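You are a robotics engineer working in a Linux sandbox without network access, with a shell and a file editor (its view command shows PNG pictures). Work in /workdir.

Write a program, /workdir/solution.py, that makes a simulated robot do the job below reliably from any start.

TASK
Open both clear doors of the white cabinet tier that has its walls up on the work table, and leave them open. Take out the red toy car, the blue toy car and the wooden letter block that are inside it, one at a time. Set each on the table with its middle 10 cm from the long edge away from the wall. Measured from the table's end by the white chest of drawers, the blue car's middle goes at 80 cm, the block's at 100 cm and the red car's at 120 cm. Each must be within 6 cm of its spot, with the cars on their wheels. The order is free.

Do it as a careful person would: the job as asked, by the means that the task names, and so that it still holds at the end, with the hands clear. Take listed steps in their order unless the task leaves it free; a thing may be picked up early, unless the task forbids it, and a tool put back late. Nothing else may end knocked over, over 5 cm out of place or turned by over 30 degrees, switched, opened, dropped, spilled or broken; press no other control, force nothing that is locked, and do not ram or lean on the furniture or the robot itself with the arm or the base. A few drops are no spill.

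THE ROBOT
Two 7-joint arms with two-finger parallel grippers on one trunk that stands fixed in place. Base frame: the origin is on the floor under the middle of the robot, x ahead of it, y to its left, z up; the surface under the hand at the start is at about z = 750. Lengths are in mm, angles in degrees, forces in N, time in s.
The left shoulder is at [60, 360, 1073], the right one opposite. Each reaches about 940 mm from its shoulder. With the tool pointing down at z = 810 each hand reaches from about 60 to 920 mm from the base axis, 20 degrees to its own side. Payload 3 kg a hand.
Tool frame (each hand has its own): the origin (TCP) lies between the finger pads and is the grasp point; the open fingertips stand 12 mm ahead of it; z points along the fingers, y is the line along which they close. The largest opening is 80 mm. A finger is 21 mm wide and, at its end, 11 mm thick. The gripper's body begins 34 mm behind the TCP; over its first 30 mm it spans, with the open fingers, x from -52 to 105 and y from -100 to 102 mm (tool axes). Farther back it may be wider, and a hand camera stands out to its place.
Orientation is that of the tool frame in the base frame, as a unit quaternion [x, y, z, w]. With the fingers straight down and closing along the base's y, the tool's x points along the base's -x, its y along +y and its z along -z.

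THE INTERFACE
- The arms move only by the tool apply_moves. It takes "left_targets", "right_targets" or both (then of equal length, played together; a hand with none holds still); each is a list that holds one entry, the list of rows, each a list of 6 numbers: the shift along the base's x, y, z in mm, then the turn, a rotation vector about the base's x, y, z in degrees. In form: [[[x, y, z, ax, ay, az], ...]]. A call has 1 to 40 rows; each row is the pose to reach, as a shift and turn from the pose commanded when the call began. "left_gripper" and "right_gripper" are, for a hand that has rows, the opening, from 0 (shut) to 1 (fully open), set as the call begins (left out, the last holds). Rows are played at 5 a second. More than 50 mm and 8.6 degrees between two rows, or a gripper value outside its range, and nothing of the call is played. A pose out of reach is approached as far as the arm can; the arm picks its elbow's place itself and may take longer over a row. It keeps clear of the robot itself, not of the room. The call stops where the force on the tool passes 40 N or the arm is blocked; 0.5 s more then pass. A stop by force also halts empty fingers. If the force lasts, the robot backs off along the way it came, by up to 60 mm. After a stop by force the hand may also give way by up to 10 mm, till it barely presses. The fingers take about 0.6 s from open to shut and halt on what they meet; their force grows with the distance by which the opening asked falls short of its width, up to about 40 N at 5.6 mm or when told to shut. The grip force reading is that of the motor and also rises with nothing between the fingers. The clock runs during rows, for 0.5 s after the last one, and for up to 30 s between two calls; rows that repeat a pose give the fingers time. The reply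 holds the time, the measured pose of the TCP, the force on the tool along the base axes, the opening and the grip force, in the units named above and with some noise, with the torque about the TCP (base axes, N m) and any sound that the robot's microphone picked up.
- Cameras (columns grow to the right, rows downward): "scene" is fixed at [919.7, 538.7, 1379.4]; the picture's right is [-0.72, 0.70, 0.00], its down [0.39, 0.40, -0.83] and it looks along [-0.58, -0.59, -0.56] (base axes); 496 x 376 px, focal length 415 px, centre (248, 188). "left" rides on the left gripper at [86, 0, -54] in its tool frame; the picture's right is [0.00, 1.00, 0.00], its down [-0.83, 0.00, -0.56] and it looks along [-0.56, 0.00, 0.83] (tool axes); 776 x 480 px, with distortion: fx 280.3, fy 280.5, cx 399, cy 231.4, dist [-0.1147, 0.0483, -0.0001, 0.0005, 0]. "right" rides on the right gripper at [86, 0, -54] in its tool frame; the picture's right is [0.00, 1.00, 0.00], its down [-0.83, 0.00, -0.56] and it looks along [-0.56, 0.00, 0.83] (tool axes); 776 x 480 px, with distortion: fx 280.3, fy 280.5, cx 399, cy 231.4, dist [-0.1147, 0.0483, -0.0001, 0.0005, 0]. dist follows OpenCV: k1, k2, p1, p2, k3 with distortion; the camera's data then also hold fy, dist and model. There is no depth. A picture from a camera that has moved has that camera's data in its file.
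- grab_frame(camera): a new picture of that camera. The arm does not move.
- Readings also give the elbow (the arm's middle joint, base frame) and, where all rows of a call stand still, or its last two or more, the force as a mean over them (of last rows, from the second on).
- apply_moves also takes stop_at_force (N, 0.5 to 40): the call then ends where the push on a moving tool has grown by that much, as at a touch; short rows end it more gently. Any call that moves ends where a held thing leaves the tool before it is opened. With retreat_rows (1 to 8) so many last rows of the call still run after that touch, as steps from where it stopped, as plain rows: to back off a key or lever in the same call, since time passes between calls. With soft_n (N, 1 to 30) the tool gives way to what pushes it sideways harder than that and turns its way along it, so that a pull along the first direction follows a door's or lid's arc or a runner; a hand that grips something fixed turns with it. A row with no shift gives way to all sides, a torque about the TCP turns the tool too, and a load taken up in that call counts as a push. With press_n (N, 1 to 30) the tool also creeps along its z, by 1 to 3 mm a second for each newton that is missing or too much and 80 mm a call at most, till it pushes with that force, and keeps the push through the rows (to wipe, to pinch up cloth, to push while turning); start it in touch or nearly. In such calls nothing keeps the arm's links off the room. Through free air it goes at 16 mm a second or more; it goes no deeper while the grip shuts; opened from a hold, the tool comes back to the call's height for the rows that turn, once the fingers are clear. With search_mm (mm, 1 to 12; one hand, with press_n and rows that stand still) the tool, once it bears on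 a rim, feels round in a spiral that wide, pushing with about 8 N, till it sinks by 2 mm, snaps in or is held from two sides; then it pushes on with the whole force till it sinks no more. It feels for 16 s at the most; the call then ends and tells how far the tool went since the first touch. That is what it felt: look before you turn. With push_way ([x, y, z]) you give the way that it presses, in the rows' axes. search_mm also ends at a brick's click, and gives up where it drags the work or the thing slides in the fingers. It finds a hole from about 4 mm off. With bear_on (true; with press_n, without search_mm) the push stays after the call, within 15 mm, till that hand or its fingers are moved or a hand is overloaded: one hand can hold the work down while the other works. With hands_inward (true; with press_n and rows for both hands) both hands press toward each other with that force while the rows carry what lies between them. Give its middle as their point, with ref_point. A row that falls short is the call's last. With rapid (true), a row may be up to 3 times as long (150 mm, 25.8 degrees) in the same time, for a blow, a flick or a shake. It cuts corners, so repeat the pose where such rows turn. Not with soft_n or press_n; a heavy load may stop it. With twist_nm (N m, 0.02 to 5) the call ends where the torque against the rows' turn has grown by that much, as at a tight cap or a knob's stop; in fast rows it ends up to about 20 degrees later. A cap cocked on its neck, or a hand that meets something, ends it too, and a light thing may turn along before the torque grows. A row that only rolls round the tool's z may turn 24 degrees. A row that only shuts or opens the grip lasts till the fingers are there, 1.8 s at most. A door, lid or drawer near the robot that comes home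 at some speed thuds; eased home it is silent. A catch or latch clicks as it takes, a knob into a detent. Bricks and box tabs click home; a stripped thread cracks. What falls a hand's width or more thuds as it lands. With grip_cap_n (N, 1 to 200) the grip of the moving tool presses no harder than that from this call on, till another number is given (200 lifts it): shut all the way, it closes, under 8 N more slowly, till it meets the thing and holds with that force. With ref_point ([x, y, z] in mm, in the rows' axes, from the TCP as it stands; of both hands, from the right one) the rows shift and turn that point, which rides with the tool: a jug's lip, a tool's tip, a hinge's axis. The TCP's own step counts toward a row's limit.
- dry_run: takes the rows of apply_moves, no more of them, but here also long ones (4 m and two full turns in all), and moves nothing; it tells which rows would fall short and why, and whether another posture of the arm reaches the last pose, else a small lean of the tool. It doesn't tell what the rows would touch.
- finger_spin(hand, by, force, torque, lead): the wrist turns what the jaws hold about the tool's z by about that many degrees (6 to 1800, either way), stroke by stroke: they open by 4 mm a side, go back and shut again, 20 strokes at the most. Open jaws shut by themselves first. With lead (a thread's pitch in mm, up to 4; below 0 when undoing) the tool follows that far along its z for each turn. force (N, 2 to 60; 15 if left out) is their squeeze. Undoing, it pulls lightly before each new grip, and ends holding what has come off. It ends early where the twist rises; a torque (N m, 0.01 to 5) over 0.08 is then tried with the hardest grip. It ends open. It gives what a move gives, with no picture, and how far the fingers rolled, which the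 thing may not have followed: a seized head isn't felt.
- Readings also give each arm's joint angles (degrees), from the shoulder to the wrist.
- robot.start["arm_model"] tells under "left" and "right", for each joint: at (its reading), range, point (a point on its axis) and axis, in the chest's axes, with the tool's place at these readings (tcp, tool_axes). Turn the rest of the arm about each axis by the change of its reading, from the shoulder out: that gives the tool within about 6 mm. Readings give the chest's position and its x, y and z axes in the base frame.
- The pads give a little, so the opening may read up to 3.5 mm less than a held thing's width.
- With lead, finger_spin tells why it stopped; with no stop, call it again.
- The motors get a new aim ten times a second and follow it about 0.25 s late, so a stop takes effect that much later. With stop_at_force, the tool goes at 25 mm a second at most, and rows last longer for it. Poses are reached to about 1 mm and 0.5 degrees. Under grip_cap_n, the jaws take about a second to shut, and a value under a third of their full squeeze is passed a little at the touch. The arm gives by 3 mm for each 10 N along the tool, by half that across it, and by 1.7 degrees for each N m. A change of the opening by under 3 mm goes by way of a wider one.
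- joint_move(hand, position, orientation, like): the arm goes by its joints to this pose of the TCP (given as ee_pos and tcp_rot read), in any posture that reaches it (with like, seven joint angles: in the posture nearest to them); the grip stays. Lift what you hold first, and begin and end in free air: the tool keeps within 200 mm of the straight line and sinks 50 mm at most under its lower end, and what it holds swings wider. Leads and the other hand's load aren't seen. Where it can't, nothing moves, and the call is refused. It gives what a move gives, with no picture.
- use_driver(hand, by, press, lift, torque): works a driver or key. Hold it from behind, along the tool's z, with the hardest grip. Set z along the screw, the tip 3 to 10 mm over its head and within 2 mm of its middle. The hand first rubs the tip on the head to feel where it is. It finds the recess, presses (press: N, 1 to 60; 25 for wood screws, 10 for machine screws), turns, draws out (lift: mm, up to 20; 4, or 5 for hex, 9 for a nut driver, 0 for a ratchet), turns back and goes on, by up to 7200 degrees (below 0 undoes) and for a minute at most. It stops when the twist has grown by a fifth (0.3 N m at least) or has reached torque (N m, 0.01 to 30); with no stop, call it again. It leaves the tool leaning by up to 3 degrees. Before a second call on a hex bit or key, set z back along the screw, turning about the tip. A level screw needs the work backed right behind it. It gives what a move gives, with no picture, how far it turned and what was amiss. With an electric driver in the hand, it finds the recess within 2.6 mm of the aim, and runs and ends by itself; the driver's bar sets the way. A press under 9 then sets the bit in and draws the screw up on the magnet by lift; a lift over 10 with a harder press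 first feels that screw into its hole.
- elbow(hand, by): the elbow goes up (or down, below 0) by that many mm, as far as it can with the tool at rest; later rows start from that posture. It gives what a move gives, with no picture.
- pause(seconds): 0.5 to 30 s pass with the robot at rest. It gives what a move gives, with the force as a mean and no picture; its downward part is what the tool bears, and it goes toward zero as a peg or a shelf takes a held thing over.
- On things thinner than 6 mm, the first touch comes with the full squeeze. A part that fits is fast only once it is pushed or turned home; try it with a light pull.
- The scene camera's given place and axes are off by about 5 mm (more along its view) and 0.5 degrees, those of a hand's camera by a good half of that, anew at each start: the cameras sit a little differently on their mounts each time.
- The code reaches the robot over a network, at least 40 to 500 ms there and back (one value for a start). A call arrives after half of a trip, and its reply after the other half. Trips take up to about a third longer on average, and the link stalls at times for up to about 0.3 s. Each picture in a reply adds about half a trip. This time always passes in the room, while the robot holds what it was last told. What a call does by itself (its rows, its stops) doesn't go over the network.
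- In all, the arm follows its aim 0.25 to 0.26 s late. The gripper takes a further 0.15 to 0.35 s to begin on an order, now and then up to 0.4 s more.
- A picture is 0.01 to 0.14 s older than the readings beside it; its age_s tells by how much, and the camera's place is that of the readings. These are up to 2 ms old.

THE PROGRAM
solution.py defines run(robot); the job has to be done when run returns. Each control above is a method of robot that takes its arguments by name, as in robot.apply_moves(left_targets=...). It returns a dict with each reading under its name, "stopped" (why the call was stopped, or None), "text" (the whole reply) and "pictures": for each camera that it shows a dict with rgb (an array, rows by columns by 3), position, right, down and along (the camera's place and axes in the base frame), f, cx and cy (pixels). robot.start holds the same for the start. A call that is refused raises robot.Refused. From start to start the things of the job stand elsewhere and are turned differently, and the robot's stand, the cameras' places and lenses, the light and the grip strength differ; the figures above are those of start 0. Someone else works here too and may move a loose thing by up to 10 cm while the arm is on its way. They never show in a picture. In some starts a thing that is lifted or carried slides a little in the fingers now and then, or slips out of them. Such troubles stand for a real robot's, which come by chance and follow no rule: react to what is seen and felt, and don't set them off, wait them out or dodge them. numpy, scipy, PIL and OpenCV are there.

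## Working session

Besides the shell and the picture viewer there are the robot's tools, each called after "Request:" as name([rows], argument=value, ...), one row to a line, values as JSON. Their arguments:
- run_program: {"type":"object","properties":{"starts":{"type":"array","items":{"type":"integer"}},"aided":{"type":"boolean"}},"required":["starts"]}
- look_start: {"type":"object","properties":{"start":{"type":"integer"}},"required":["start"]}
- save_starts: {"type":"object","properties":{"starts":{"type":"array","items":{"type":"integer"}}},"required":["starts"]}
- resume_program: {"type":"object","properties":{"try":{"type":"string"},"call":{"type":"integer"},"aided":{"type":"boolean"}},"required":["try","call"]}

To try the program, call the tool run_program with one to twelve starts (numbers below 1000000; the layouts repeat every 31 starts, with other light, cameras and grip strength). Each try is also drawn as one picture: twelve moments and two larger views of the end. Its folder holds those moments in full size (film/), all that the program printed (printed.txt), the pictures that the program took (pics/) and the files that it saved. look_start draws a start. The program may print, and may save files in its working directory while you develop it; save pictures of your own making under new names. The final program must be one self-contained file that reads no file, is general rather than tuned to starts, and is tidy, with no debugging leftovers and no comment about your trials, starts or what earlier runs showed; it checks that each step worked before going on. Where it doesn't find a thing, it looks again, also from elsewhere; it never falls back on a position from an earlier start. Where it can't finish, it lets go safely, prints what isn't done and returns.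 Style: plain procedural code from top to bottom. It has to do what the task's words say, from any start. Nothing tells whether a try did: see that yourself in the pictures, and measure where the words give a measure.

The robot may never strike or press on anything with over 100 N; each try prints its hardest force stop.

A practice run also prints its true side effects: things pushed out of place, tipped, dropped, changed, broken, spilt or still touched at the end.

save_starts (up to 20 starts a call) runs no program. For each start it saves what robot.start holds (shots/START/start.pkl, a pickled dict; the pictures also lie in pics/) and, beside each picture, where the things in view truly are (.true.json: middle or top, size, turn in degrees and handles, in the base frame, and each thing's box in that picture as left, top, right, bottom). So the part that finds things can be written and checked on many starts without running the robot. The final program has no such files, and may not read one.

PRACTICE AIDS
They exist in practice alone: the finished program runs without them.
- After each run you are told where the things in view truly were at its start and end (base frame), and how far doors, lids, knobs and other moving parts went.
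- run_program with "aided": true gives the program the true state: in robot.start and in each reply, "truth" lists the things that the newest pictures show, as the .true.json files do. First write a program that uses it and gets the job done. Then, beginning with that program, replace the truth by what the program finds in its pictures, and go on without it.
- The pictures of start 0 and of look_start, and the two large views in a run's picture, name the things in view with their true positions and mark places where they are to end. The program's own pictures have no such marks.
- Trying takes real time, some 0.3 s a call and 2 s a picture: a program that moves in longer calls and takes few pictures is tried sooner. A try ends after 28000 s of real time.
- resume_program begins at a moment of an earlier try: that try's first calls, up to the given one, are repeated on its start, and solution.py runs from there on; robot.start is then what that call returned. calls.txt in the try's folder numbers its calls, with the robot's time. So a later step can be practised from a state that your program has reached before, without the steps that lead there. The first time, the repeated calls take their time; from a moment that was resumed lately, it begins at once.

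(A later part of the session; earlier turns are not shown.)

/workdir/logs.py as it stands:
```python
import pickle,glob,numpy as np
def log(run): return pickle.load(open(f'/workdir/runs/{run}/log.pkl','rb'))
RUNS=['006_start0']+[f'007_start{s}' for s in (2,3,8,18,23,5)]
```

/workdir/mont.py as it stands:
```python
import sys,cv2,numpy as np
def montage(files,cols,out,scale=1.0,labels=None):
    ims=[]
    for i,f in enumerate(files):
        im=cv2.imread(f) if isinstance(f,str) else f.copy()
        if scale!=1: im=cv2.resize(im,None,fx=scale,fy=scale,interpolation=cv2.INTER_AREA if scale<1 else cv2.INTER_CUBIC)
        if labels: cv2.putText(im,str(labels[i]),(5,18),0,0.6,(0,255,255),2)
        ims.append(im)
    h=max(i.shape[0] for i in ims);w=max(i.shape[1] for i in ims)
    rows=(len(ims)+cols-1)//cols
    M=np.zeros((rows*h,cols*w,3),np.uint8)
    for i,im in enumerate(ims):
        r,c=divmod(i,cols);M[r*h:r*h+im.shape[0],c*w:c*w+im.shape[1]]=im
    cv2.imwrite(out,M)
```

View /workdir/view/a.png

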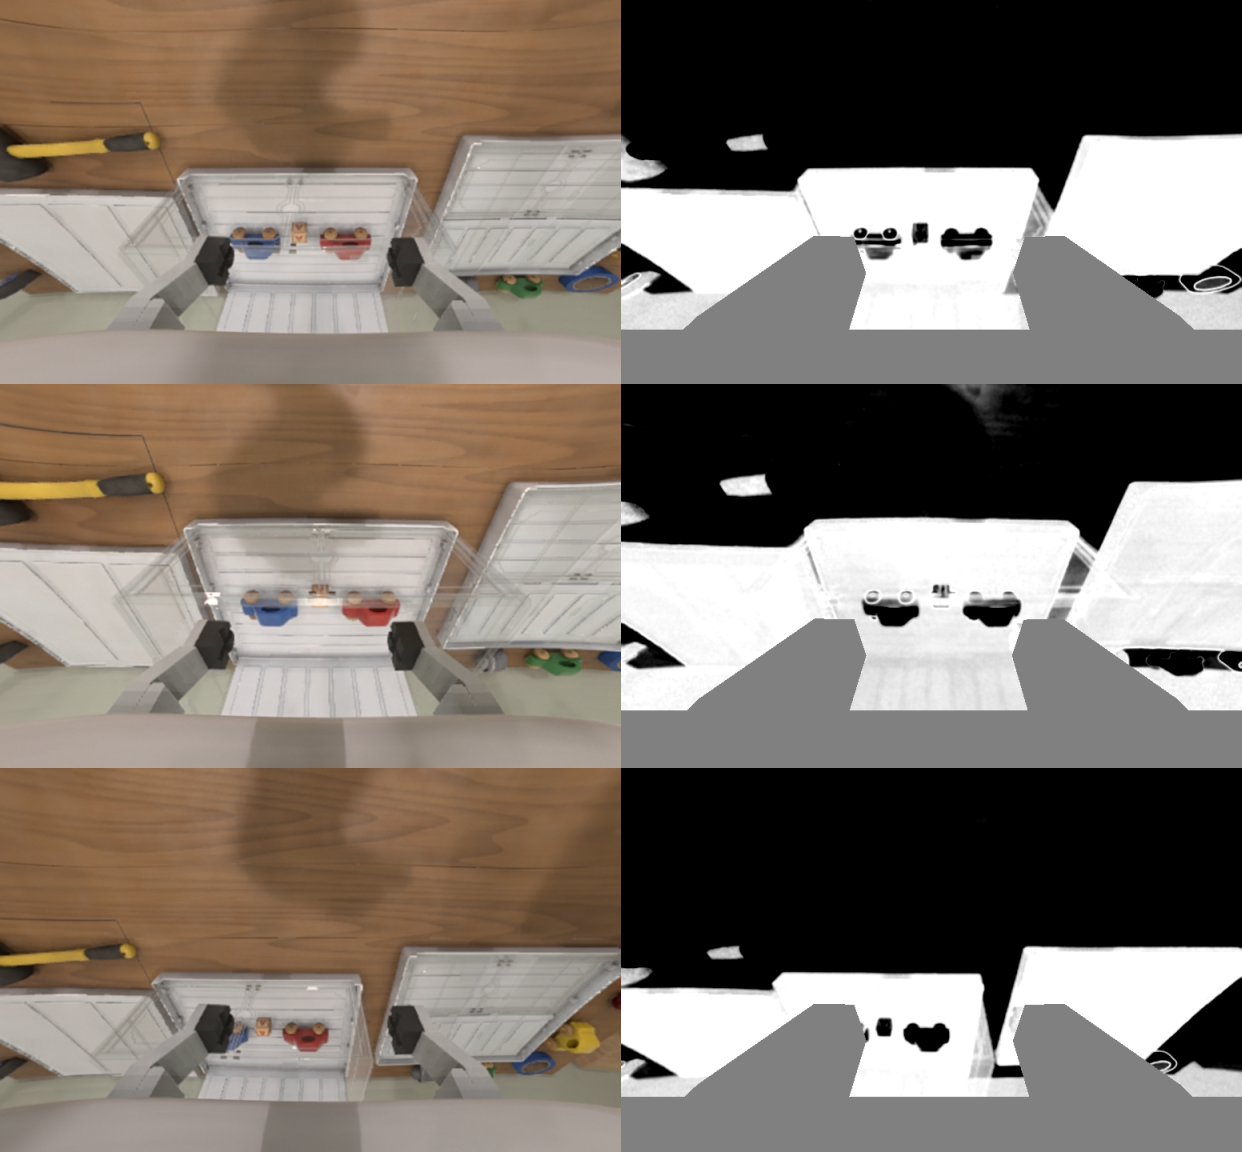

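```bash
cd /workdir && cat build.sh && wc -l src/*.py && cat src/a_head.py src/b_arm.py src/c_move.py
```

```text
#!/bin/bash
cd /workdir/src
cat a_head.py b_arm.py c_move.py d_plan.py e_see.py f_job.py "$@" > ../solution.py
python -c "import ast;ast.parse(open('../solution.py').read())" && wc -l ../solution.py
   91 src/a_head.py
   90 src/b_arm.py
   80 src/c_move.py
  124 src/d_plan.py
   46 src/dev_collect.py
   37 src/dev_log.py
  211 src/e_see.py
  233 src/f_job.py
  912 total
"""Opens both doors of the raised cabinet tier and sets its three toys on the table.

Lengths are in mm and angles in degrees. A hand's pose is [x, y, z, yaw, roll, pitch]:
yaw 0 closes the fingers along y, roll lifts one finger, pitch leans about the closing line.
A place on the table is [x, y, yaw]. The tier's own axes start in the middle of its doors
and point inward and to the left; the table's start at the front corner by the chest of drawers.
"""
import itertools

import cv2
import numpy as np
from scipy.ndimage import map_coordinates
from scipy.optimize import minimize
from scipy.spatial.transform import Rotation

SIDE = {"left": 1, "right": -1}
TABLE_Z = 750.0
SPOTS = {"red car": (100, 1200), "blue car": (100, 800), "block": (100, 1000)}

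# The car's side view as (forward, up), and the rolls about its length at which it can rest.
CAR_BODY = [(-62, 10), (-62, 33), (-49, 37), (31, 38), (54, 33), (61, 26), (62.5, 10)]
CAR_CABIN = [(-49, 37), (-33, 60), (-28, 62), (12, 62), (17, 60), (31, 38)]
CAR_ROLLS = (0, 111, -111, 180)
FAIR_MATCH, GOOD_MATCH = 0.45, 0.65

TIER_FLOOR_Z = 763.0
HINGE_Y = 213.0
DOOR_AJAR, DOOR_OPEN = 19.0, 135.0
CARRY_Z = 1025.0
TRAVEL_Z = 1075.0
# Walls, rims, sill and top bar as (low, high) corners in the tier's axes.
TIER_BOXES = [((-4, -239, 952), (4, 239, 962)), ((-4, -112, 962), (4, -88, 971)), ((-4, 88, 962), (4, 112, 971)),
              ((-9, -243, 750), (5, 243, 790)), ((396, -243, 750), (411, 243, 971)),
              ((-4, 231, 750), (411, 240, 968)), ((-4, -240, 750), (411, -231, 968)),
              ((-9, 222, 750), (411, 243, 788)), ((-9, -243, 750), (411, -222, 788)),
              ((-4, 210, 750), (4, 240, 962)), ((-4, -240, 750), (4, -210, 962))]

# The hand and wrist as balls (x, y, z, radius) in tool axes.
HAND_BALLS = ([(x, y, z, 18) for x in (-13, 13) for y in (-85, -43, 0, 43, 85) for z in (-52, -82)]
              + [(86, 0, -56, 22), (55, 0, -82, 12), (-35, 0, -54, 21), (0, 62, -128, 32), (0, -62, -128, 32),
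                 (0, 0, -125, 46), (0, 0, -165, 46), (0, 0, -205, 47), (0, 0, -245, 47)])
# The forearm as balls (outward along the wrist's axis, toward the elbow, radius).
FOREARM_BALLS = [(14, 0, 47), (-32, 0, 47), (-78, 0, 47), (-88, 45, 38), (-85, 90, 34), (-70, 135, 38),
                 (-40, 180, 48), (0, 230, 58), (0, 300, 58)]


class GiveUp(Exception):
    """A step can't be finished."""


# ---------------------------------------------------------------- geometry

def about_z(degrees):
    return Rotation.from_euler("z", degrees, degrees=True).as_matrix()


def to_base(place, points):
    """Points given in the axes of a place, in the base frame."""
    return np.asarray(points, float) @ about_z(place[2]).T + [place[0], place[1], 0]


def to_local(place, points):
    return (np.asarray(points, float) - [place[0], place[1], 0]) @ about_z(place[2])


def distance(one, other):
    """The distance across the table."""
    return np.hypot(one[0] - other[0], one[1] - other[1])


def wrap(angle, period=360.0):
    return (angle + period / 2) % period - period / 2


def tool_rotation(pose):
    return Rotation.from_euler("ZXY", np.asarray(pose, float)[..., 3:] + [0, 0, 180], degrees=True)


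def between(start, waypoints, step, turn):
    """Poses along straight legs through the waypoints, at most step mm and turn degrees apart."""
    poses = []
    for end in waypoints:
        change = np.asarray(end, float) - start
        count = max(np.linalg.norm(change[..., :3], axis=-1).max() / step,
                    np.abs(change[..., 3:]).sum(axis=-1).max() / turn, 1)
        count = int(np.ceil(count - 1e-6))
        poses += [start + change * i / count for i in range(1, count + 1)]
        start = poses[-1]
    return poses


# ---------------------------------------------------------------- arm model

def arm_state(job, hand, joints):
    """For rows of joint angles: the TCP, the tool's axes, and each joint's point and axis."""
    model = job["arms"][hand]
    turn = np.tile(np.array(job["readings"]["chest axes"], float).T, (len(joints), 1, 1))
    shift = np.tile(np.array(job["readings"]["chest position"], float), (len(joints), 1))
    points, axes = [], []
    for i in range(7):
        point, axis = np.array(model["point"][i]), np.array(model["axis"][i])
        points.append(turn @ point + shift)
        axes.append(turn @ axis)
        turn = turn @ Rotation.from_rotvec(np.outer(joints[:, i] - model["at"][i], axis), degrees=True).as_matrix()
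        shift = points[-1] - turn @ point
    return turn @ model["tcp"] + shift, turn @ np.array(model["tool_axes"]).T, np.stack(points, 1), np.stack(axes, 1)


def solve_joints(job, hand, joints, poses, rounds):
    """Joint angles that reach the poses with the least change, and the mm by which they fall short."""
    wanted = tool_rotation(poses).as_matrix()
    for _ in range(rounds):
        tcp, tool, points, axes = arm_state(job, hand, joints)
        error = np.hstack([(poses[:, :3] - tcp) / 1000, Rotation.from_matrix(wanted @ tool.transpose(0, 2, 1)).as_rotvec()])
        jacobian = np.concatenate([np.cross(axes, (tcp[:, None] - points) / 1000), axes], axis=2)
        normal = jacobian.transpose(0, 2, 1) @ jacobian + 1e-4 * np.eye(6)
        change = np.degrees(jacobian @ np.linalg.solve(normal, error[..., None]))[..., 0]
        joints = joints + change / np.maximum(1, np.abs(change).max(axis=1, keepdims=True) / 20)
    return joints, np.linalg.norm(error * [1000, 1000, 1000, 200, 200, 200], axis=1)


def elbow_up(job, hand, poses, swing=0.0):
    """Postures for the poses with the elbow up, swung outward by about swing degrees."""
    side = SIDE[hand]
    shoulder = np.array(job["arms"][hand]["point"][0])
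    inward = -side * np.degrees(np.arctan2(poses[:, 1] - shoulder[1], poses[:, 0] - shoulder[0]))
    joints = np.tile([0.0, 15.0, 0.0, 105.0, 0.0, 60.0, 0.0], (len(poses), 1))
    joints[:, 0], joints[:, 2], joints[:, 6] = inward - swing, swing, inward + side * poses[:, 3]
    return solve_joints(job, hand, joints, poses, 14)[0]


def obstacles(job, but=None):
    """The tier, its open doors and the toys as boxes: (place, low corner, high corner)."""
    tier = job["tier"]
    boxes = [(tier, low, high) for low, high in TIER_BOXES]
    for side in (1, -1):
        hinge = to_base(tier, (0, side * HINGE_Y, 0))
        boxes.append(((hinge[0], hinge[1], tier[2] - side * (90 + DOOR_OPEN)), (0, -6, 790), (212, 6, 952)))
    for name, toy in job["toys"].items():
        if name != but:
            half = (18, 18, 36) if name == "block" else (62, 31, 62)
            boxes.append((toy["place"], (-half[0], -half[1], toy["floor"]), (half[0], half[1], toy["floor"] + half[2])))
    return boxes


def finger_balls(opening):
    return [(x, side * (opening / 2 + out), z, radius) for side in (1, -1) for x in (-4, 4)
            for out, z, radius in ((6, 6, 7), (8, -9, 9), (13, -25, 13))]


def clearance(job, hand, joints, tool_balls, boxes):
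    """For rows of joint angles: the least gap from the hand and forearm to the boxes."""
    tcp, tool, points, axes = arm_state(job, hand, joints)
    tool_balls, arm_balls = np.array(tool_balls, float), np.array(FOREARM_BALLS, float)
    back = axes[:, 4] * np.sign(np.sum(axes[:, 4] * (points[:, 3] - points[:, 5]), axis=1, keepdims=True))
    centres = np.concatenate([tcp[:, None] + tool_balls[:, :3] @ tool.transpose(0, 2, 1),
                              points[:, 5, None] + SIDE[hand] * arm_balls[:, :1] * axes[:, 5, None]
                              + arm_balls[:, 1:2] * back[:, None]], axis=1)
    radii = np.r_[tool_balls[:, 3], arm_balls[:, 2]]
    gap = np.full(len(joints), np.inf)
    for place, low, high in boxes:
        local = to_local(place, centres)
        gap = np.minimum(gap, (np.linalg.norm(local - np.clip(local, low, high), axis=2) - radii).min(axis=1))
    return gap


def try_paths(job, hand, joints, paths, tool_balls, boxes):
    """Plays paths (rows of waypoints) on the model. Gives each one's least gap to the boxes
    and the least angle left to a joint's limit or to the stretched arm, negative if out of reach."""
    limits = np.array(job["arms"][hand]["range"], float)
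    limits[3] = 34, 200
    gap, spare = np.full(len(paths), np.inf), np.full(len(paths), np.inf)
    legs = paths.transpose(1, 0, 2)
    for poses in [legs[0]] + between(legs[0], legs[1:], 30, 25):
        joints, short = solve_joints(job, hand, joints, poses, 3)
        gap = np.minimum(gap, clearance(job, hand, joints, tool_balls, boxes))
        spare = np.minimum(spare, np.minimum(joints - limits[:, 0], limits[:, 1] - joints).min(axis=1))
        spare[short > 2] = -1
    return gap, spare, joints


# ---------------------------------------------------------------- moving

def measured_pose(job, hand):
    yaw, roll, pitch = Rotation.from_quat(job["readings"][hand + "_tcp_rot"]).as_euler("ZXY", degrees=True)
    near = job["aim"][hand][3] if hand in job["aim"] else 0.0
    return np.array([*job["readings"][hand + "_ee_pos"], near + wrap(yaw - near), roll, wrap(pitch - 180)])


def take_reply(job, hand, reply, aim):
    """Keeps the readings and the pose that the next rows will count from."""
    job["readings"].update(reply)
    job["aim"][hand] = np.array(aim, float)
    reached = measured_pose(job, hand)
    if reply["stopped"] or np.linalg.norm(reached[:3] - job["aim"][hand][:3]) > 4:
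        job["aim"][hand] = reached


def move(job, hand, waypoints, step=45, opening=None, **options):
    """Moves the hand straight through the waypoints. Gives the reason if it was stopped."""
    poses = between(job["aim"][hand], waypoints, step, 8)
    if opening is not None:
        options[hand + "_gripper"] = opening / 80
    while poses:
        start = job["aim"][hand]
        count = 1
        while count < min(len(poses), 40) and np.abs(poses[count][3:] - start[3:]).sum() < 170:
            count += 1
        part, poses = np.array(poses[:count]), poses[count:]
        turns = (tool_rotation(part) * tool_rotation(start).inv()).as_rotvec(degrees=True)
        options[hand + "_targets"] = [np.hstack([part[:, :3] - start[:3], turns]).tolist()]
        reply = job["robot"].apply_moves(**options)
        take_reply(job, hand, reply, part[-1])
        if reply["stopped"]:
            return reply["stopped"]
    return None


def set_grip(job, hand, opening, force=200):
    """Opens or shuts the fingers with the hand at rest. Gives the opening that they end at."""
    move(job, hand, [job["aim"][hand]], opening=opening, grip_cap_n=force)
    return job["readings"][hand + "_width"]


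def shifted(pose, by):
    return np.asarray(pose, float) + [*by, 0, 0, 0]


def rise(job, hand):
    """Lifts the hand straight up over everything; over the tier, where the arm is stretched, it also comes nearer."""
    pose = job["aim"][hand]
    if pose[2] < TRAVEL_Z - 10:
        nearer = max(0, pose[0] - 700) if pose[2] > CARRY_Z - 10 else 0
        move(job, hand, [shifted(pose, (-nearer, 0, TRAVEL_Z - pose[2]))])


def travel(job, hand, pose, joints=None):
    """Takes an empty hand to a pose high over everything, into a posture with the elbow up."""
    pose = np.array(pose, float)
    rise(job, hand)
    if joints is None:
        joints = elbow_up(job, hand, pose[None])[0]
    try:
        reply = job["robot"].joint_move(hand=hand, position=pose[:3].tolist(),
                                        orientation=tool_rotation(pose).as_quat().tolist(), like=joints.tolist())
        take_reply(job, hand, reply, pose)
    except job["robot"].Refused:
        move(job, hand, [pose])


def park(job, hand):
    pose = np.array([400, SIDE[hand] * 500, 1100, 0, 0, 0], float)
    if np.abs(job["aim"][hand] - pose).max() > 10:
        travel(job, hand, pose)


def take_turn(job, hand):
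    """Gets the other hand out of this one's way."""
    park(job, "left" if hand == "right" else "right")
```

```bash
cd /workdir && cat src/d_plan.py src/f_job.py
```

```text
# ---------------------------------------------------------------- planning

def in_tier(job, points):
    local = to_local(job["tier"], points)
    return (local[..., 0] > 0) & (local[..., 0] < 402) & (np.abs(local[..., 1]) < 235)


def spot_of(job, name):
    return to_base(job["table"], (*SPOTS[name], TABLE_Z))


def on_side(toy):
    return toy["roll"] % 180 != 0


def grip_width(name, toy):
    return 36.0 if name == "block" else 52.0 if on_side(toy) else 38.0


def toy_roll(toy, yaw):
    """The toy's roll as a hand with this yaw counts it."""
    return toy["roll"] if abs(wrap(yaw - toy["place"][2])) < 90 else -toy["roll"]


def backed_off(pose, by):
    return shifted(pose, -by * tool_rotation(pose).as_matrix()[:, 2])


def grasp_pose(name, toy, yaw, lean, pitch):
    """The pose that closes on the toy's middle; lean is the roll beyond the one that fits its faces."""
    roll = wrap(toy_roll(toy, yaw), 90) + lean
    least, top, half = (21, 36, 18) if name == "block" else (36, 58, 28) if on_side(toy) else (33, 62, 28)
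    slant = np.arccos(np.cos(np.radians(lean)) * np.cos(np.radians(pitch)))
    under_palm = top + half * np.tan(slant) - 32 / np.cos(slant)
    over_floor = 16 + np.sin(np.radians(np.abs([roll, pitch]))) @ (50, 10)
    middle = to_base(toy["place"], (0, -8.5 * np.sin(np.radians(toy["roll"])), 0))
    return np.array([middle[0], middle[1], toy["floor"] + max(least, under_palm, over_floor), yaw, roll, pitch])


def way_in(job, grasp):
    """Four poses: high enough to travel, hovering over the walls, just above the toy, and round it."""
    above = backed_off(grasp, 65)
    depth, across, _ = to_local(job["tier"], above[:3])
    if in_tier(job, grasp[:3]):
        depth, across = np.clip(depth, 135, 160), np.clip(across, -110, 110)
    elif abs(across) < HINGE_Y - depth:
        depth = min(depth, -130)
    ready, hover = to_base(job["tier"], [(min(depth, 50), across, TRAVEL_Z), (depth, across, CARRY_Z)])
    return np.array([[*ready, *grasp[3:]], [*hover, *grasp[3:]], above, grasp])


def way_out(job, hover, release, depth, lift):
    """Five poses: hovering, clear of the tier, low over the table, over the place, and on it."""
    over = shifted(release, (0, 0, lift))
    hover_depth, across, _ = to_local(job["tier"], hover[:3])
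    clear = np.array([*to_base(job["tier"], (min(depth, hover_depth), across, CARRY_Z)), *hover[3:]])
    low = (2 * clear + over) / 3
    low[2], low[3:] = over[2], over[3:]
    return np.array([hover, clear, low, over, release])


def plan_release(job, name, hand, joints, hover, grasp):
    """The best way from the hover to the toy's spot, or None. A car that isn't on its wheels goes
    to free table instead, where it is let go rolled so far that it tips on toward its wheels."""
    toy = job["toys"][name]
    roll = toy_roll(toy, grasp[3])
    if roll == 0:
        places, rolls = [spot_of(job, name)], [0]
    else:
        places = to_base(job["tier"], list(itertools.product((-150, -210), (-120, 0, 120), [TABLE_Z])))
        rolls = [-57 * np.sign(roll)] if on_side(toy) else [45, -45]
    yaws = [yaw for yaw in job["table"][2] + np.arange(-270, 271, 90) if abs(yaw - grasp[3]) < 190]
    balls = np.array(HAND_BALLS, float)
    paths, costs = [], []
    for place, yaw, new_roll, depth, lift in itertools.product(places, yaws, rolls, (-130, -200), (35, 90)):
        release = np.array([*place, yaw, new_roll, grasp[5]])
        release[2] += max(grasp[2] - toy["floor"], 7 - np.min(tool_rotation(release).apply(balls[:, :3])[:, 2] - balls[:, 3]))
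        paths.append(way_out(job, hover, release, depth, lift))
        rolls_off = name != "block" and roll == 0 and abs(wrap(yaw - job["table"][2], 180)) < 45
        costs.append(0.02 * abs(yaw - grasp[3]) + 0.05 * lift - 0.01 * depth + 8 * rolls_off)
    held = [(0, 0, 0, 26)] if name == "block" else [(x, 0, 0, 34) for x in (-40, 0, 40)]
    gap, spare = try_paths(job, hand, np.tile(joints, (len(paths), 1)), np.array(paths), HAND_BALLS + held, obstacles(job, but=name))[:2]
    merit = np.where((gap > 3) & (spare > 2), np.minimum(gap, 30) + 0.4 * np.minimum(spare, 20) - costs, -np.inf)
    return paths[merit.argmax()] if np.isfinite(merit.max()) else None


def grasp_options(job, name, leans, pitches, skews):
    """Every way in that reaches the toy with these angles and touches nothing, with its merit."""
    toy = job["toys"][name]
    opening = min(80.0, grip_width(name, toy) + 32)
    period = 90 if name == "block" else 180
    options = []
    for hand, side in SIDE.items():
        yaws = [yaw for yaw in wrap(toy["place"][2], period) + np.arange(-360, 361, period) if -230 < side * yaw < 125]
        choices = np.array(list(itertools.product(yaws, skews, leans, pitches, (0, 50, -50))), float)
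        paths = np.array([way_in(job, grasp_pose(name, toy, yaw + skew, lean, pitch)) for yaw, skew, lean, pitch, _ in choices])
        joints = elbow_up(job, hand, paths[:, 0], choices[:, 4])
        gap, spare, _ = try_paths(job, hand, joints, paths, HAND_BALLS + finger_balls(opening), obstacles(job, but=name))
        merit = (np.minimum(gap, 22) + 0.4 * np.minimum(spare, 15) + (side * spot_of(job, name)[1] > 0)
                 - np.abs(choices) @ [0.005, 0.4, 0.5, 0.12, 0.02])
        options += [{"hand": hand, "joints": joints[i], "in": paths[i], "opening": opening, "gap": gap[i], "merit": merit[i]}
                    for i in np.flatnonzero((gap > 2) & (spare > 2))]
    return options


def plan_fetch(job, name):
    """The hand, posture, way in and way out that keep clearest with the least lean, or None."""
    most = 40 if name == "block" else 20
    options = []
    for leans, pitches, skews in (((0,), range(-most, most + 1, 10), (0,)),
                                  ((-30, -20, -10, 10, 20, 30), range(-most, most + 1, 10), (0,)),
                                  (range(-39, 40, 13), range(-45, 46, 15), (-18, 18))):
        options += grasp_options(job, name, leans, pitches, skews)
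        if any(option["gap"] > 9 for option in options):
            break
    for plan in sorted(options, key=lambda option: -option["merit"])[:12]:
        hand, (_, hover, _, grasp) = plan["hand"], plan["in"]
        joints = solve_joints(job, hand, plan["joints"][None], hover[None], 5)[0][0]
        plan["out"] = plan_release(job, name, hand, joints, hover, grasp)
        if plan["out"] is not None:
            return plan
    return None


# ---------------------------------------------------------------- finding

def view_from(job, hand, pose):
    take_turn(job, hand)
    travel(job, hand, pose)
    return look(job, hand)


def tier_pose(job, depth, across, z, yaw=0, roll=0, pitch=0):
    """A pose given in the tier's axes."""
    return np.array([*to_base(job["tier"], (depth, across, z)), job["tier"][2] + yaw, roll, pitch])


def find_table(job):
    for x, y, yaw in ((380, -620, -80), (300, -720, -90), (420, -520, -100)):
        job["table"] = see_table(view_from(job, "right", (x, y, 1100, yaw, 0, -10)))
        if job["table"] is not None:
            return
    raise GiveUp("the table's corner wasn't found")


def find_tier(job, hand):
    """Looks for the tier from close by where it was last seen, and from farther back if it isn't there."""
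    for x, y in ((430, 0), (330, 100), (330, -100), (520, 0)):
        if job["tier"] is not None:
            place = see_tier(view_from(job, hand, tier_pose(job, -70, 0, TRAVEL_Z)), job["tier"], 120)
            if place is not None:
                job["tier"] = place
                return
        job["tier"] = see_tier(view_from(job, hand, (x, y, 1090, 0, 0, 0)), (600, 0), 220)
    if job["tier"] is None:
        raise GiveUp("the tier wasn't found")


def find_toys(job, hand, names):
    """Looks over the tier and the table, from more and more places, till the named toys are seen well."""
    find_tier(job, hand)
    other = "left" if hand == "right" else "right"
    views = [(hand, tier_pose(job, 100, SIDE[hand] * 30, TRAVEL_Z)),
             (hand, (*to_base(job["table"], (150, 1000 + SIDE[hand] * 30, TRAVEL_Z)), job["table"][2], 0, 8))]
    for eye in (hand, other):
        side = SIDE[eye]
        views += [(eye, tier_pose(job, -190, side * 300, TRAVEL_Z)), (eye, tier_pose(job, -130, side * 200, TRAVEL_Z, -side * 90)),
                  (eye, tier_pose(job, 150, side * 120, TRAVEL_Z, -side * 90)), (eye, tier_pose(job, 130, side * 290, TRAVEL_Z))]
    matches = dict.fromkeys(SPOTS, 0.0)
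    for eye, pose in views:
        picture = view_from(job, eye, pose)
        for name in SPOTS:
            toy = see_toy(job, picture, name)
            if toy is not None and toy["match"] > max(matches[name], 0 if name in names else GOOD_MATCH):
                job["toys"][name], matches[name] = toy, toy["match"]
        if all(matches[name] > GOOD_MATCH for name in names):
            break
    for name in names:
        if matches[name] == 0:
            job["toys"].pop(name, None)


# ---------------------------------------------------------------- the doors

def push_ajar(job, hand):
    """Reaches over the top bar with one finger and pushes the door off its magnet from inside."""
    side = SIDE[hand]

    def fingertip_at(depth, z):
        return tier_pose(job, depth - 20, side * 140, z + 37, -side * 90, -side * 45)

    travel(job, hand, tier_pose(job, 5, side * 140, TRAVEL_Z + 10, -side * 90))
    move(job, hand, [fingertip_at(25, 1000)], opening=80)
    if not move(job, hand, [fingertip_at(25, 927)], stop_at_force=6):
        for _ in range(3):
            move(job, hand, [fingertip_at(-30, 927)], step=3, stop_at_force=3.5)
            if distance(job["aim"][hand], fingertip_at(-30, 927)) < 18:
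                break
        move(job, hand, [fingertip_at(25, 927)], step=20)
    move(job, hand, [fingertip_at(25, 1010)])


def door_pose(job, hand, angle, z):
    """The pose with a finger on each side of the door when it is open by this angle."""
    side, turn = SIDE[hand], np.radians(angle)
    return tier_pose(job, -150 * np.sin(turn), side * (HINGE_Y - 150 * np.cos(turn)), z, side * (90 - angle))


def feels_door(job, hand):
    """Pinches lightly, and leaves the fingers loose round what they found."""
    thickness = set_grip(job, hand, 0, force=8)
    set_grip(job, hand, 16)
    return 1.5 < thickness < 9


def swing_open(job, hand, angle):
    """Takes the door's top edge loosely between the fingers and leads it round. Tells if it got there."""
    travel(job, hand, door_pose(job, hand, angle, TRAVEL_Z))
    move(job, hand, [door_pose(job, hand, angle, 995)], opening=44)
    held = not move(job, hand, [door_pose(job, hand, angle, 945)], stop_at_force=6) and feels_door(job, hand)
    if held:
        arc = [door_pose(job, hand, turn, 945) for turn in np.linspace(angle, DOOR_OPEN, 25)[1:]]
        held = not move(job, hand, arc) and feels_door(job, hand)
    set_grip(job, hand, 44)
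    rise(job, hand)
    set_grip(job, hand, 80)
    return held


def open_door(job, hand):
    for angles in ([DOOR_AJAR], [DOOR_AJAR, 33, 47], np.arange(DOOR_AJAR, DOOR_OPEN, 14)):
        find_tier(job, hand)
        push_ajar(job, hand)
        for angle in angles:
            if swing_open(job, hand, angle):
                job["open"].append(hand)
                return
    raise GiveUp(f"the {hand} door didn't open")


# ---------------------------------------------------------------- the toys

def in_place(job, name):
    toy = job["toys"].get(name)
    return toy is not None and toy["roll"] == 0 and distance(toy["place"], spot_of(job, name)) < 30


def holds(job, hand):
    return job["holding"] == hand and 25 < job["readings"][hand + "_width"] < 68


def let_go(job, hand, lowest):
    """Lowers what the hand holds till it rests on something, then opens and backs off."""
    down = shifted(job["aim"][hand], (0, 0, lowest - job["aim"][hand][2]))
    move(job, hand, [down], step=4, stop_at_force=5)
    set_grip(job, hand, 80)
    job["holding"] = None
    move(job, hand, [backed_off(job["aim"][hand], 65)], step=15)


def still_there(job, hand, name, within):
    """Looks at the toy again and keeps what shows. Tells if it lies as it did."""
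    before, toy = job["toys"][name], see_toy(job, look(job, hand), name)
    if toy is None:
        return False
    job["toys"][name] = toy
    turned = abs(wrap(toy["place"][2] - before["place"][2], 90 if name == "block" else 180))
    return (distance(toy["place"], before["place"]) < within and turned < (25 if name == "block" else 10)
            and toy_roll(toy, before["place"][2]) % 360 == before["roll"] % 360)


def pick_up(job, name, plan):
    """Goes in to the toy, looking twice on the way, and lifts it to the hover. Tells if it is in the hand."""
    hand, (ready, hover, above, grasp) = plan["hand"], plan["in"]
    planned = job["toys"][name]["place"]
    take_turn(job, hand)
    travel(job, hand, ready, plan["joints"])
    move(job, hand, [hover], opening=plan["opening"])
    if not still_there(job, hand, name, 18):
        return False
    above = shifted(above, (job["toys"][name]["place"] - planned) * (1, 1, 0))
    if move(job, hand, [above], stop_at_force=8) is None and still_there(job, hand, name, 9):
        grasp = shifted(grasp, (job["toys"][name]["place"] - planned) * (1, 1, 0))
        move(job, hand, [grasp], stop_at_force=6)
        if job["aim"][hand][2] < grasp[2] + 7:
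            job["holding"] = hand
            set_grip(job, hand, 0)
        if not holds(job, hand):
            set_grip(job, hand, plan["opening"])
            job["holding"] = None
    if job["aim"][hand][2] < above[2] - 5:
        move(job, hand, [above], step=20)
    move(job, hand, [hover], step=30)
    return holds(job, hand)


def set_down(job, name, plan):
    """Carries the toy out and lets it go. Tells if it was then seen where it was left."""
    hand, (_, clear, low, over, release) = plan["hand"], plan["out"]
    upright = job["toys"][name]["roll"] == 0
    stopped = move(job, hand, [clear, low, over], step=35)
    if not holds(job, hand):
        if job["aim"][hand][2] < CARRY_Z - 10:
            move(job, hand, [clear])
        return False
    let_go(job, hand, release[2] - 25 if upright or stopped else release[2])
    del job["toys"][name]
    toy = see_toy(job, look(job, hand), name) if upright else None
    if toy is not None:
        job["toys"][name] = toy
    rise(job, hand)
    return toy is not None


def bring(job, name):
    """Fetches one toy to its spot, finding it anew whenever it has moved, slipped or been tipped."""
    for _ in range(8):
        if name not in job["toys"] or in_place(job, name):
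            return
        plan = plan_fetch(job, name)
        if plan is None:
            return
        done = pick_up(job, name, plan) and set_down(job, name, plan)
        job["holding"] = None
        if not done:
            rise(job, plan["hand"])
            set_grip(job, plan["hand"], 80)
            find_toys(job, plan["hand"], [name])


# ---------------------------------------------------------------- the job

def run(robot):
    job = {"robot": robot, "readings": dict(robot.start), "arms": robot.start["arm_model"], "aim": {},
           "table": None, "tier": None, "toys": {}, "open": [], "holding": None}
    for hand in SIDE:
        job["aim"][hand] = measured_pose(job, hand)
    try:
        find_table(job)
        for hand in ("right", "left"):
            open_door(job, hand)
        find_toys(job, "left", SPOTS)
        for _ in range(3):
            for name in SPOTS:
                bring(job, name)
            find_toys(job, "left", SPOTS)
            if all(in_place(job, name) for name in SPOTS):
                break
    except (GiveUp, robot.Refused) as reason:
        print("Stopped:", reason)
    for hand in SIDE:
        if holds(job, hand):
            let_go(job, hand, TABLE_Z + 15)
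        park(job, hand)
    undone = [f"the {hand} door isn't open" for hand in SIDE if hand not in job["open"]]
    undone += [f"the {name} isn't on its spot" for name in SPOTS if not in_place(job, name)]
    print("Not done: " + "; ".join(undone) if undone else "Done: both doors are open and the three toys are on their spots.")
```

```bash
cd /workdir && cat src/e_see.py; cat dev.py dev_log.py cover3.py
```

```text
# ---------------------------------------------------------------- seeing

def ramp(values, low, high):
    return np.clip((values - low) / (high - low), 0, 1)


def project(picture, points):
    axes = np.array([picture["right"], picture["down"], picture["along"]])
    rays = (np.asarray(points, float) - picture["position"]) @ axes.T
    flat = rays[..., :2] / np.maximum(rays[..., 2:], 1)
    square = np.minimum(flat[..., :1] ** 2 + flat[..., 1:] ** 2, 6)
    k1, k2, _, _, k3 = picture["dist"]
    flat *= 1 + square * (k1 + square * (k2 + square * k3))
    return np.clip(flat * [picture["f"], picture["fy"]] + [picture["cx"], picture["cy"]], -3000, 3000)


def sample(picture, shade, points):
    """A map's values where the picture shows these points; NaN where it doesn't."""
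    pixels = project(picture, points)
    return map_coordinates(picture[shade], [pixels[..., 1], pixels[..., 0]], order=1, cval=np.nan)


def fill_hull(canvas, pixels, value):
    cv2.fillConvexPoly(canvas, cv2.convexHull(np.round(pixels * 16).astype(np.int32)), value, shift=4)


def add_maps(picture, pose, opening):
    """Adds a map for each material to a hand's picture. The fingers serve as the grey and are blanked."""
    turn = tool_rotation(pose)
    hidden = np.zeros(picture["rgb"].shape[:2], np.uint8)
    hidden[int(project(picture, pose[:3] + turn.apply((30, 0, -30)))[1]):] = 1
    grey = []
    for side in (1, -1):
        finger = [(x, side * (opening / 2 + out), z) for x in (-13, 13)
                  for out, z in ((-3, 14), (15, 14), (36, -20), (36, -34), (-3, -34))]
        fill_hull(hidden, project(picture, pose[:3] + turn.apply(finger)), 1)
        grey += [(10, side * (opening / 2 + out), z) for out in (10, 13, 16) for z in (-22, -19, -16)]
    logs = np.log(cv2.GaussianBlur(picture["rgb"].astype(np.float32), (0, 0), 0.8) + 8)
    columns, rows = project(picture, pose[:3] + turn.apply(grey)).astype(int).T
    tints = logs[..., :2] - logs[..., 1:]
    tints -= np.clip(np.median(tints[rows, columns], axis=0), -0.12, 0.12)
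    tints[hidden > 0] = np.nan
    red_green, green_blue = tints[..., 0], tints[..., 1]
    picture["brown"] = ramp(red_green + green_blue, 0.05, 0.55)
    picture["white"] = 1 - ramp(np.abs(red_green) + np.abs(green_blue), 0.05, 0.4)
    picture["red car"] = np.minimum(red_green - green_blue, red_green)
    picture["blue car"] = -red_green - green_blue
    picture["wood"] = ramp(red_green + green_blue, 0.08, 0.32) * ramp(green_blue - red_green, 0.45, 0.3)
    picture["pale"] = 2 * picture["wood"] * (logs[..., 1] - np.median(logs[..., 1][picture["wood"] > 0.5]))


def edge_steps(picture, shade, places, edges, gap):
    """For each place and edge: by how much the shade is higher just inside the edge than just outside.
    Edges run anticlockwise as (start, end, foot, top); one that faces the camera shows at its foot."""
    cos, sin = np.cos(np.radians(places[:, 2:])), np.sin(np.radians(places[:, 2:]))
    steps = []
    for start, end, foot, top in edges:
        run = np.subtract(end, start)
        outward = np.array([run[1], -run[0]]) / np.hypot(*run)
        line = start + np.linspace(0, 1, 5 + int(np.hypot(*run) / 25))[:, None] * run
        x, y = np.vstack([line - gap * outward, line + gap * outward]).T
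        points = np.stack([places[:, :1] + cos * x - sin * y, places[:, 1:2] + sin * x + cos * y, 0 * cos * x], axis=2)
        facing = np.sum((picture["position"] - points[:, 0]) * (points[:, len(line)] - points[:, 0]), axis=1) > 0
        rise = np.repeat([-gap, gap], len(line))
        points[..., 2] = np.where(facing[:, None], foot - rise, top + rise)
        inner, outer = np.split(sample(picture, shade, points), 2, axis=1)
        step = np.clip(inner - outer, -1, 1)
        steps.append(np.nansum(step, axis=1) / np.maximum(np.isfinite(step).sum(axis=1), 0.6 * len(line)))
    return np.array(steps).T


def fit_outline(picture, shade, edges, near, reach, step, allowed=None):
    """The place, within reach of near, at which the edges show best, and how well (1 at most)."""
    place, reach, step = np.array(near, float), np.array(reach, float), np.array(step, float)
    while True:
        grid = np.stack(np.meshgrid(*[np.arange(-r, r + s / 2, s) for r, s in zip(reach, step)]), -1).reshape(-1, 3) + place
        if allowed is not None:
            grid = grid[allowed(grid)]
        if len(grid) == 0:
            return place, 0.0
        steps = edge_steps(picture, shade, grid, edges, max(step[0], 2.5))
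        scores = (steps.mean(axis=1) + steps.min(axis=1)) / 2
        if step[0] < 1.5:
            return grid[scores > scores.max() - 0.01].mean(axis=0), scores.max()
        place = grid[scores.argmax()]
        reach, step = 2 * step, step / 2


def see_table(picture):
    """The table's front corner by the chest of drawers, or None."""
    edges = [((0, 450), (0, 15), TABLE_Z, TABLE_Z), ((15, 0), (230, 0), TABLE_Z, TABLE_Z)]
    place, match = fit_outline(picture, "brown", edges, (220, -1000, 0), (160, 240, 12), (16, 16, 3))
    return place if match > 0.35 else None


def see_tier(picture, near, reach):
    """The place of the tier, from the front of its white tray, or None."""
    edges = [((-9, 220), (-9, 0), TABLE_Z, 788), ((-9, 0), (-9, -220), TABLE_Z, 788),
             ((-5, -243), (15, -243), TABLE_Z, 788), ((15, 243), (-5, 243), TABLE_Z, 788)]
    place, match = fit_outline(picture, "white", edges, (near[0], near[1], 0), (reach, reach, 20), (10, 10, 2.5))
    return place if match > 0.4 else None


def in_work_area(job, points):
    """Which points lie in the tier or on the table before it."""
    depth, across, _ = np.moveaxis(to_local(job["tier"], points), -1, 0)
    on_table = to_local(job["table"], points)[..., 0] > 0
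    return on_table & ((depth < 0) & (np.abs(across) < 650) | (depth < 400) & (np.abs(across) < 330))


def car_parts(roll):
    """The car's convex parts (body, cabin, left and right wheels) and windows as points over its middle."""
    around = np.linspace(0, 2 * np.pi, 12, endpoint=False)
    circle = np.c_[np.cos(around), np.sin(around)]
    sections = [(CAR_BODY, (-19, 19)), (CAR_CABIN, (-19, 19))]
    sections += [(16.5 * circle + (axle, 16.5), (20.5 * side, 31 * side)) for side in (1, -1) for axle in (-37.5, 37.5)]
    sections += [((20, 10.5) * circle + (-8, 46), (19 * side,)) for side in (1, -1)]
    turn = Rotation.from_euler("x", roll, degrees=True)
    parts = [turn.apply([(along, across, up - 31) for along, up in outline for across in faces]) for outline, faces in sections]
    return [part - (0, 0, np.vstack(parts)[:, 2].min()) for part in parts]


def draw_car(picture, parts, place, floor, corner, shape):
    """The car as the picture would show it, in a window of it: 1 is paint, 2 a wheel, 3 the car's window."""
    points = to_base(place, np.vstack(parts)) + (0, 0, floor)
    outlines = np.split(project(picture, points) - corner, np.cumsum([len(part) for part in parts[:-1]]))
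    left, right = points[-24], points[-12]
    seen_from = (picture["position"] - (left + right) / 2) @ (left - right) / 38
    order = ([(4, 2), (5, 2), (0, 1), (1, 1), (6, 3), (2, 2), (3, 2)] if seen_from > 19 else
             [(2, 2), (3, 2), (0, 1), (1, 1), (7, 3), (4, 2), (5, 2)] if seen_from < -19 else
             [(2, 2), (3, 2), (4, 2), (5, 2), (0, 1), (1, 1)])
    canvas = np.zeros(shape, np.uint8)
    for part, value in order:
        fill_hull(canvas, outlines[part], value)
    return canvas


def car_patch(job, picture, name):
    """The middle of the largest patch of the car's paint in the work area, or None."""
    x, y = np.meshgrid(np.arange(100, 1150, 4.0), np.arange(-800, 800, 4.0))
    points = np.stack([x, y, np.full_like(x, 792)], axis=2)
    painted = (sample(picture, name, points) > 0.17) & in_work_area(job, points)
    painted = cv2.morphologyEx(painted.astype(np.uint8), cv2.MORPH_OPEN, np.ones((3, 3)))
    count, labels, stats, _ = cv2.connectedComponentsWithStats(cv2.dilate(painted, np.ones((5, 5))))
    if count == 1 or stats[1:, 4].max() < 200:
        return None
    return points[(labels == 1 + stats[1:, 4].argmax()) & (painted > 0)].mean(axis=0)


def see_car(job, picture, name):
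    """The car as its outline matches the picture best, of all the ways it can lie, or None."""
    middle = car_patch(job, picture, name)
    if middle is None:
        return None
    floor = TIER_FLOOR_Z if in_tier(job, middle) else TABLE_Z
    box = project(picture, middle + list(itertools.product((-85, 85), (-85, 85), (-35, 30))))
    low, high = np.clip([box.min(axis=0), box.max(axis=0)], 0, picture[name].shape[::-1]).astype(int)
    paint, wood = (picture[shade][low[1]:high[1], low[0]:high[0]] for shade in (name, "wood"))
    paint = ramp(paint / np.median(paint[paint > 0.17]), 0.15, 0.5)
    wheel = (2 * wood - 1) * (1 - paint) * (floor > TABLE_Z) - paint / 2
    gains = np.nan_to_num([2 * paint - 1, wheel, paint / 2]) / np.nansum(paint)

    def misfit(place, parts):
        canvas = draw_car(picture, parts, place, floor, low, paint.shape)
        return -sum(gain[canvas == value].sum() for value, gain in enumerate(gains, 1))

    fits, before = [], job["toys"].get(name)
    for roll in CAR_ROLLS:
        parts = car_parts(roll)
        yaw = min(range(0, 360, 15), key=lambda yaw: misfit((*middle[:2], yaw), parts))
        for start in np.array([[*middle[:2], yaw], [*middle[:2], yaw + 180]]):
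            simplex = start + np.vstack([np.zeros(3), 10 * np.eye(3)])
            fit = minimize(misfit, start, (parts,), "Nelder-Mead", options={"initial_simplex": simplex, "xatol": 0.7, "fatol": 0.01})
            in_view = np.isfinite(sample(picture, name, to_base(fit.x, np.vstack(parts[:2])) + (0, 0, floor))).mean()
            as_before = before is not None and before["roll"] == roll and distance(before["place"], fit.x) < 25
            fits.append({"place": fit.x, "roll": roll, "floor": floor,
                         "match": (0.07 * as_before - fit.fun) * min(1, in_view / 0.8)})
    return max(fits, key=lambda fit: fit["match"])


def see_block(job, picture):
    """The block as it matches the picture best: by its outline in the tier, by its pale top on the table."""
    corners = np.array([(-18, -18), (18, -18), (18, 18), (-18, 18)])
    fits = []
    for floor, shade, foot in ((TIER_FLOOR_Z, "wood", TIER_FLOOR_Z), (TABLE_Z, "pale", TABLE_Z + 36)):
        def allowed(places):
            tops = places * (1, 1, 0) + (0, 0, floor + 36)
            free = in_work_area(job, tops) & (in_tier(job, tops) == (floor > TABLE_Z)) & (sample(picture, "wood", tops) > 0.5)
            for car in (toy for name, toy in job["toys"].items() if name != "block"):
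                free &= np.any(np.abs(to_local(car["place"], tops)[:, :2]) > (62, 31), axis=1)
            return free

        edges = [(0.85 * start + 0.15 * end, 0.15 * start + 0.85 * end, foot, floor + 36)
                 for start, end in zip(corners, np.roll(corners, -1, axis=0))]
        place, match = fit_outline(picture, shade, edges, (*job["tier"][:2], 0), (450, 450, 37.5), (5, 5, 15), allowed)
        fits.append({"place": place, "roll": 0, "floor": floor, "match": match})
    return max(fits, key=lambda fit: fit["match"])


def see_toy(job, picture, name):
    """The toy's place, roll and floor and how well they match the picture, or None if it doesn't show."""
    toy = see_block(job, picture) if name == "block" else see_car(job, picture, name)
    return toy if toy is not None and toy["match"] > FAIR_MATCH else None


def look(job, hand):
    picture = job["robot"].grab_frame(camera=hand)["pictures"][hand]
    add_maps(picture, measured_pose(job, hand), job["readings"][hand + "_width"])
    return picture


import numpy as np,cv2,time
exec(''.join(open(f'/workdir/src/{n}.py').read() for n in 'a_head b_arm c_move d_plan e_see f_job'.split()))
from logs import *
from mont import montage
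np.set_printoptions(precision=1,suppress=True,linewidth=200)
def prep(p):
    h=p['cam']; s=p['state']
    yaw,roll,pitch=Rotation.from_quat(s[h+'_tcp_rot']).as_euler('ZXY',degrees=True)
    add_maps(p,np.array([*s[h+'_ee_pos'],yaw,roll,wrap(pitch-180)]),s[h+'_width'])
def tr(L,name):
    return [t for p in L for t in (p['truth'] or []) if t['name']==name][0]
from dev import *
import sys,pickle
rng=np.random.default_rng(int(sys.argv[3]) if len(sys.argv)>3 else 0)
st=pickle.load(open('shots/0/start.pkl','rb'))
def mk(X,Y):
    toy=lambda u,v,yaw:{'place':np.array([X+u,Y+v,yaw],float),'roll':0,'floor':763.}
    return {'readings':st,'arms':st['arm_model'],'tier':np.array([X,Y,0.]),'table':np.array([230. if X>600 else 180.,-1000,0]),'toys':{'red car':toy(181,110,-90),'blue car':toy(181,-110,-90),'block':toy(151,0,-90)}}
L=[(559,0),(615,0),(584,-35),(561,-50),(584,-94),(584,19),(634,16),(608,0),(584,-40),(584,-40)]
def overlap(job,n):
    t=job['toys'][n]; h=(18,18) if n=='block' else (62,31)
    pts=to_base(t['place'],[(a*h[0],b*h[1],z) for a in np.linspace(-1,1,7) for b in(-1,0,1) for z in((780,) if n=='block' else (780,800))])
    for pl,lo,hi in obstacles(job,n):
        l=to_local(pl,pts)
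        if (np.linalg.norm(l-np.clip(l,lo,hi),axis=1)<2).any(): return True
    return False
def show(b): return b and (b['hand'],b['in'][3][3:],round(b['gap']),b['out'][4])
if __name__=='__main__':
  mode=sys.argv[1]; res=[]; T=[]
  for i in range(int(sys.argv[2])):
    X,Y=L[rng.integers(len(L))] if mode!='nom' else L[i//3%10]; n=['red car','blue car','block'][i%3]
    job=mk(X,Y)
    for m in list(SPOTS)[:i%3]: job['toys'][m].update(place=np.array([*spot_of(job,m)[:2],90]),floor=750.)
    t=job['toys'][n]; p0=t['place'].copy()
    while mode!='nom':
        if mode=='move':
            a=rng.uniform(0,6.28);r=rng.uniform(50,100); t['place']=p0+[r*np.cos(a),r*np.sin(a),rng.uniform(-15,15)]
        elif mode=='drop':
            t['place']=np.array([X+rng.uniform(20,380),Y+rng.uniform(-200,200),rng.uniform(-180,180)]); t['roll']=0 if n=='block' else rng.choice([0,0,180,111,-111])
        else:
            t['place']=np.array([rng.uniform(job['table'][0]+30,X-25),rng.uniform(-380,380),rng.uniform(-180,180)]); t['floor']=750.; t['roll']=0 if n=='block' else rng.choice([0,0,180,111,-111])
        if not overlap(job,n): break
    t0=time.time(); b=plan_fetch(job,n); res.append(b is not None); T.append(time.time()-t0)
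    if b is None or mode=='nom': print(X,Y,n,t['place']-[X,Y,0],t['roll'],show(b), len(grasp_options(job,n,(0,),(0,-20,20),(0,))))
  print(np.mean(res),np.mean(T),np.max(T))cat: dev_log.py: No such file or directory
```

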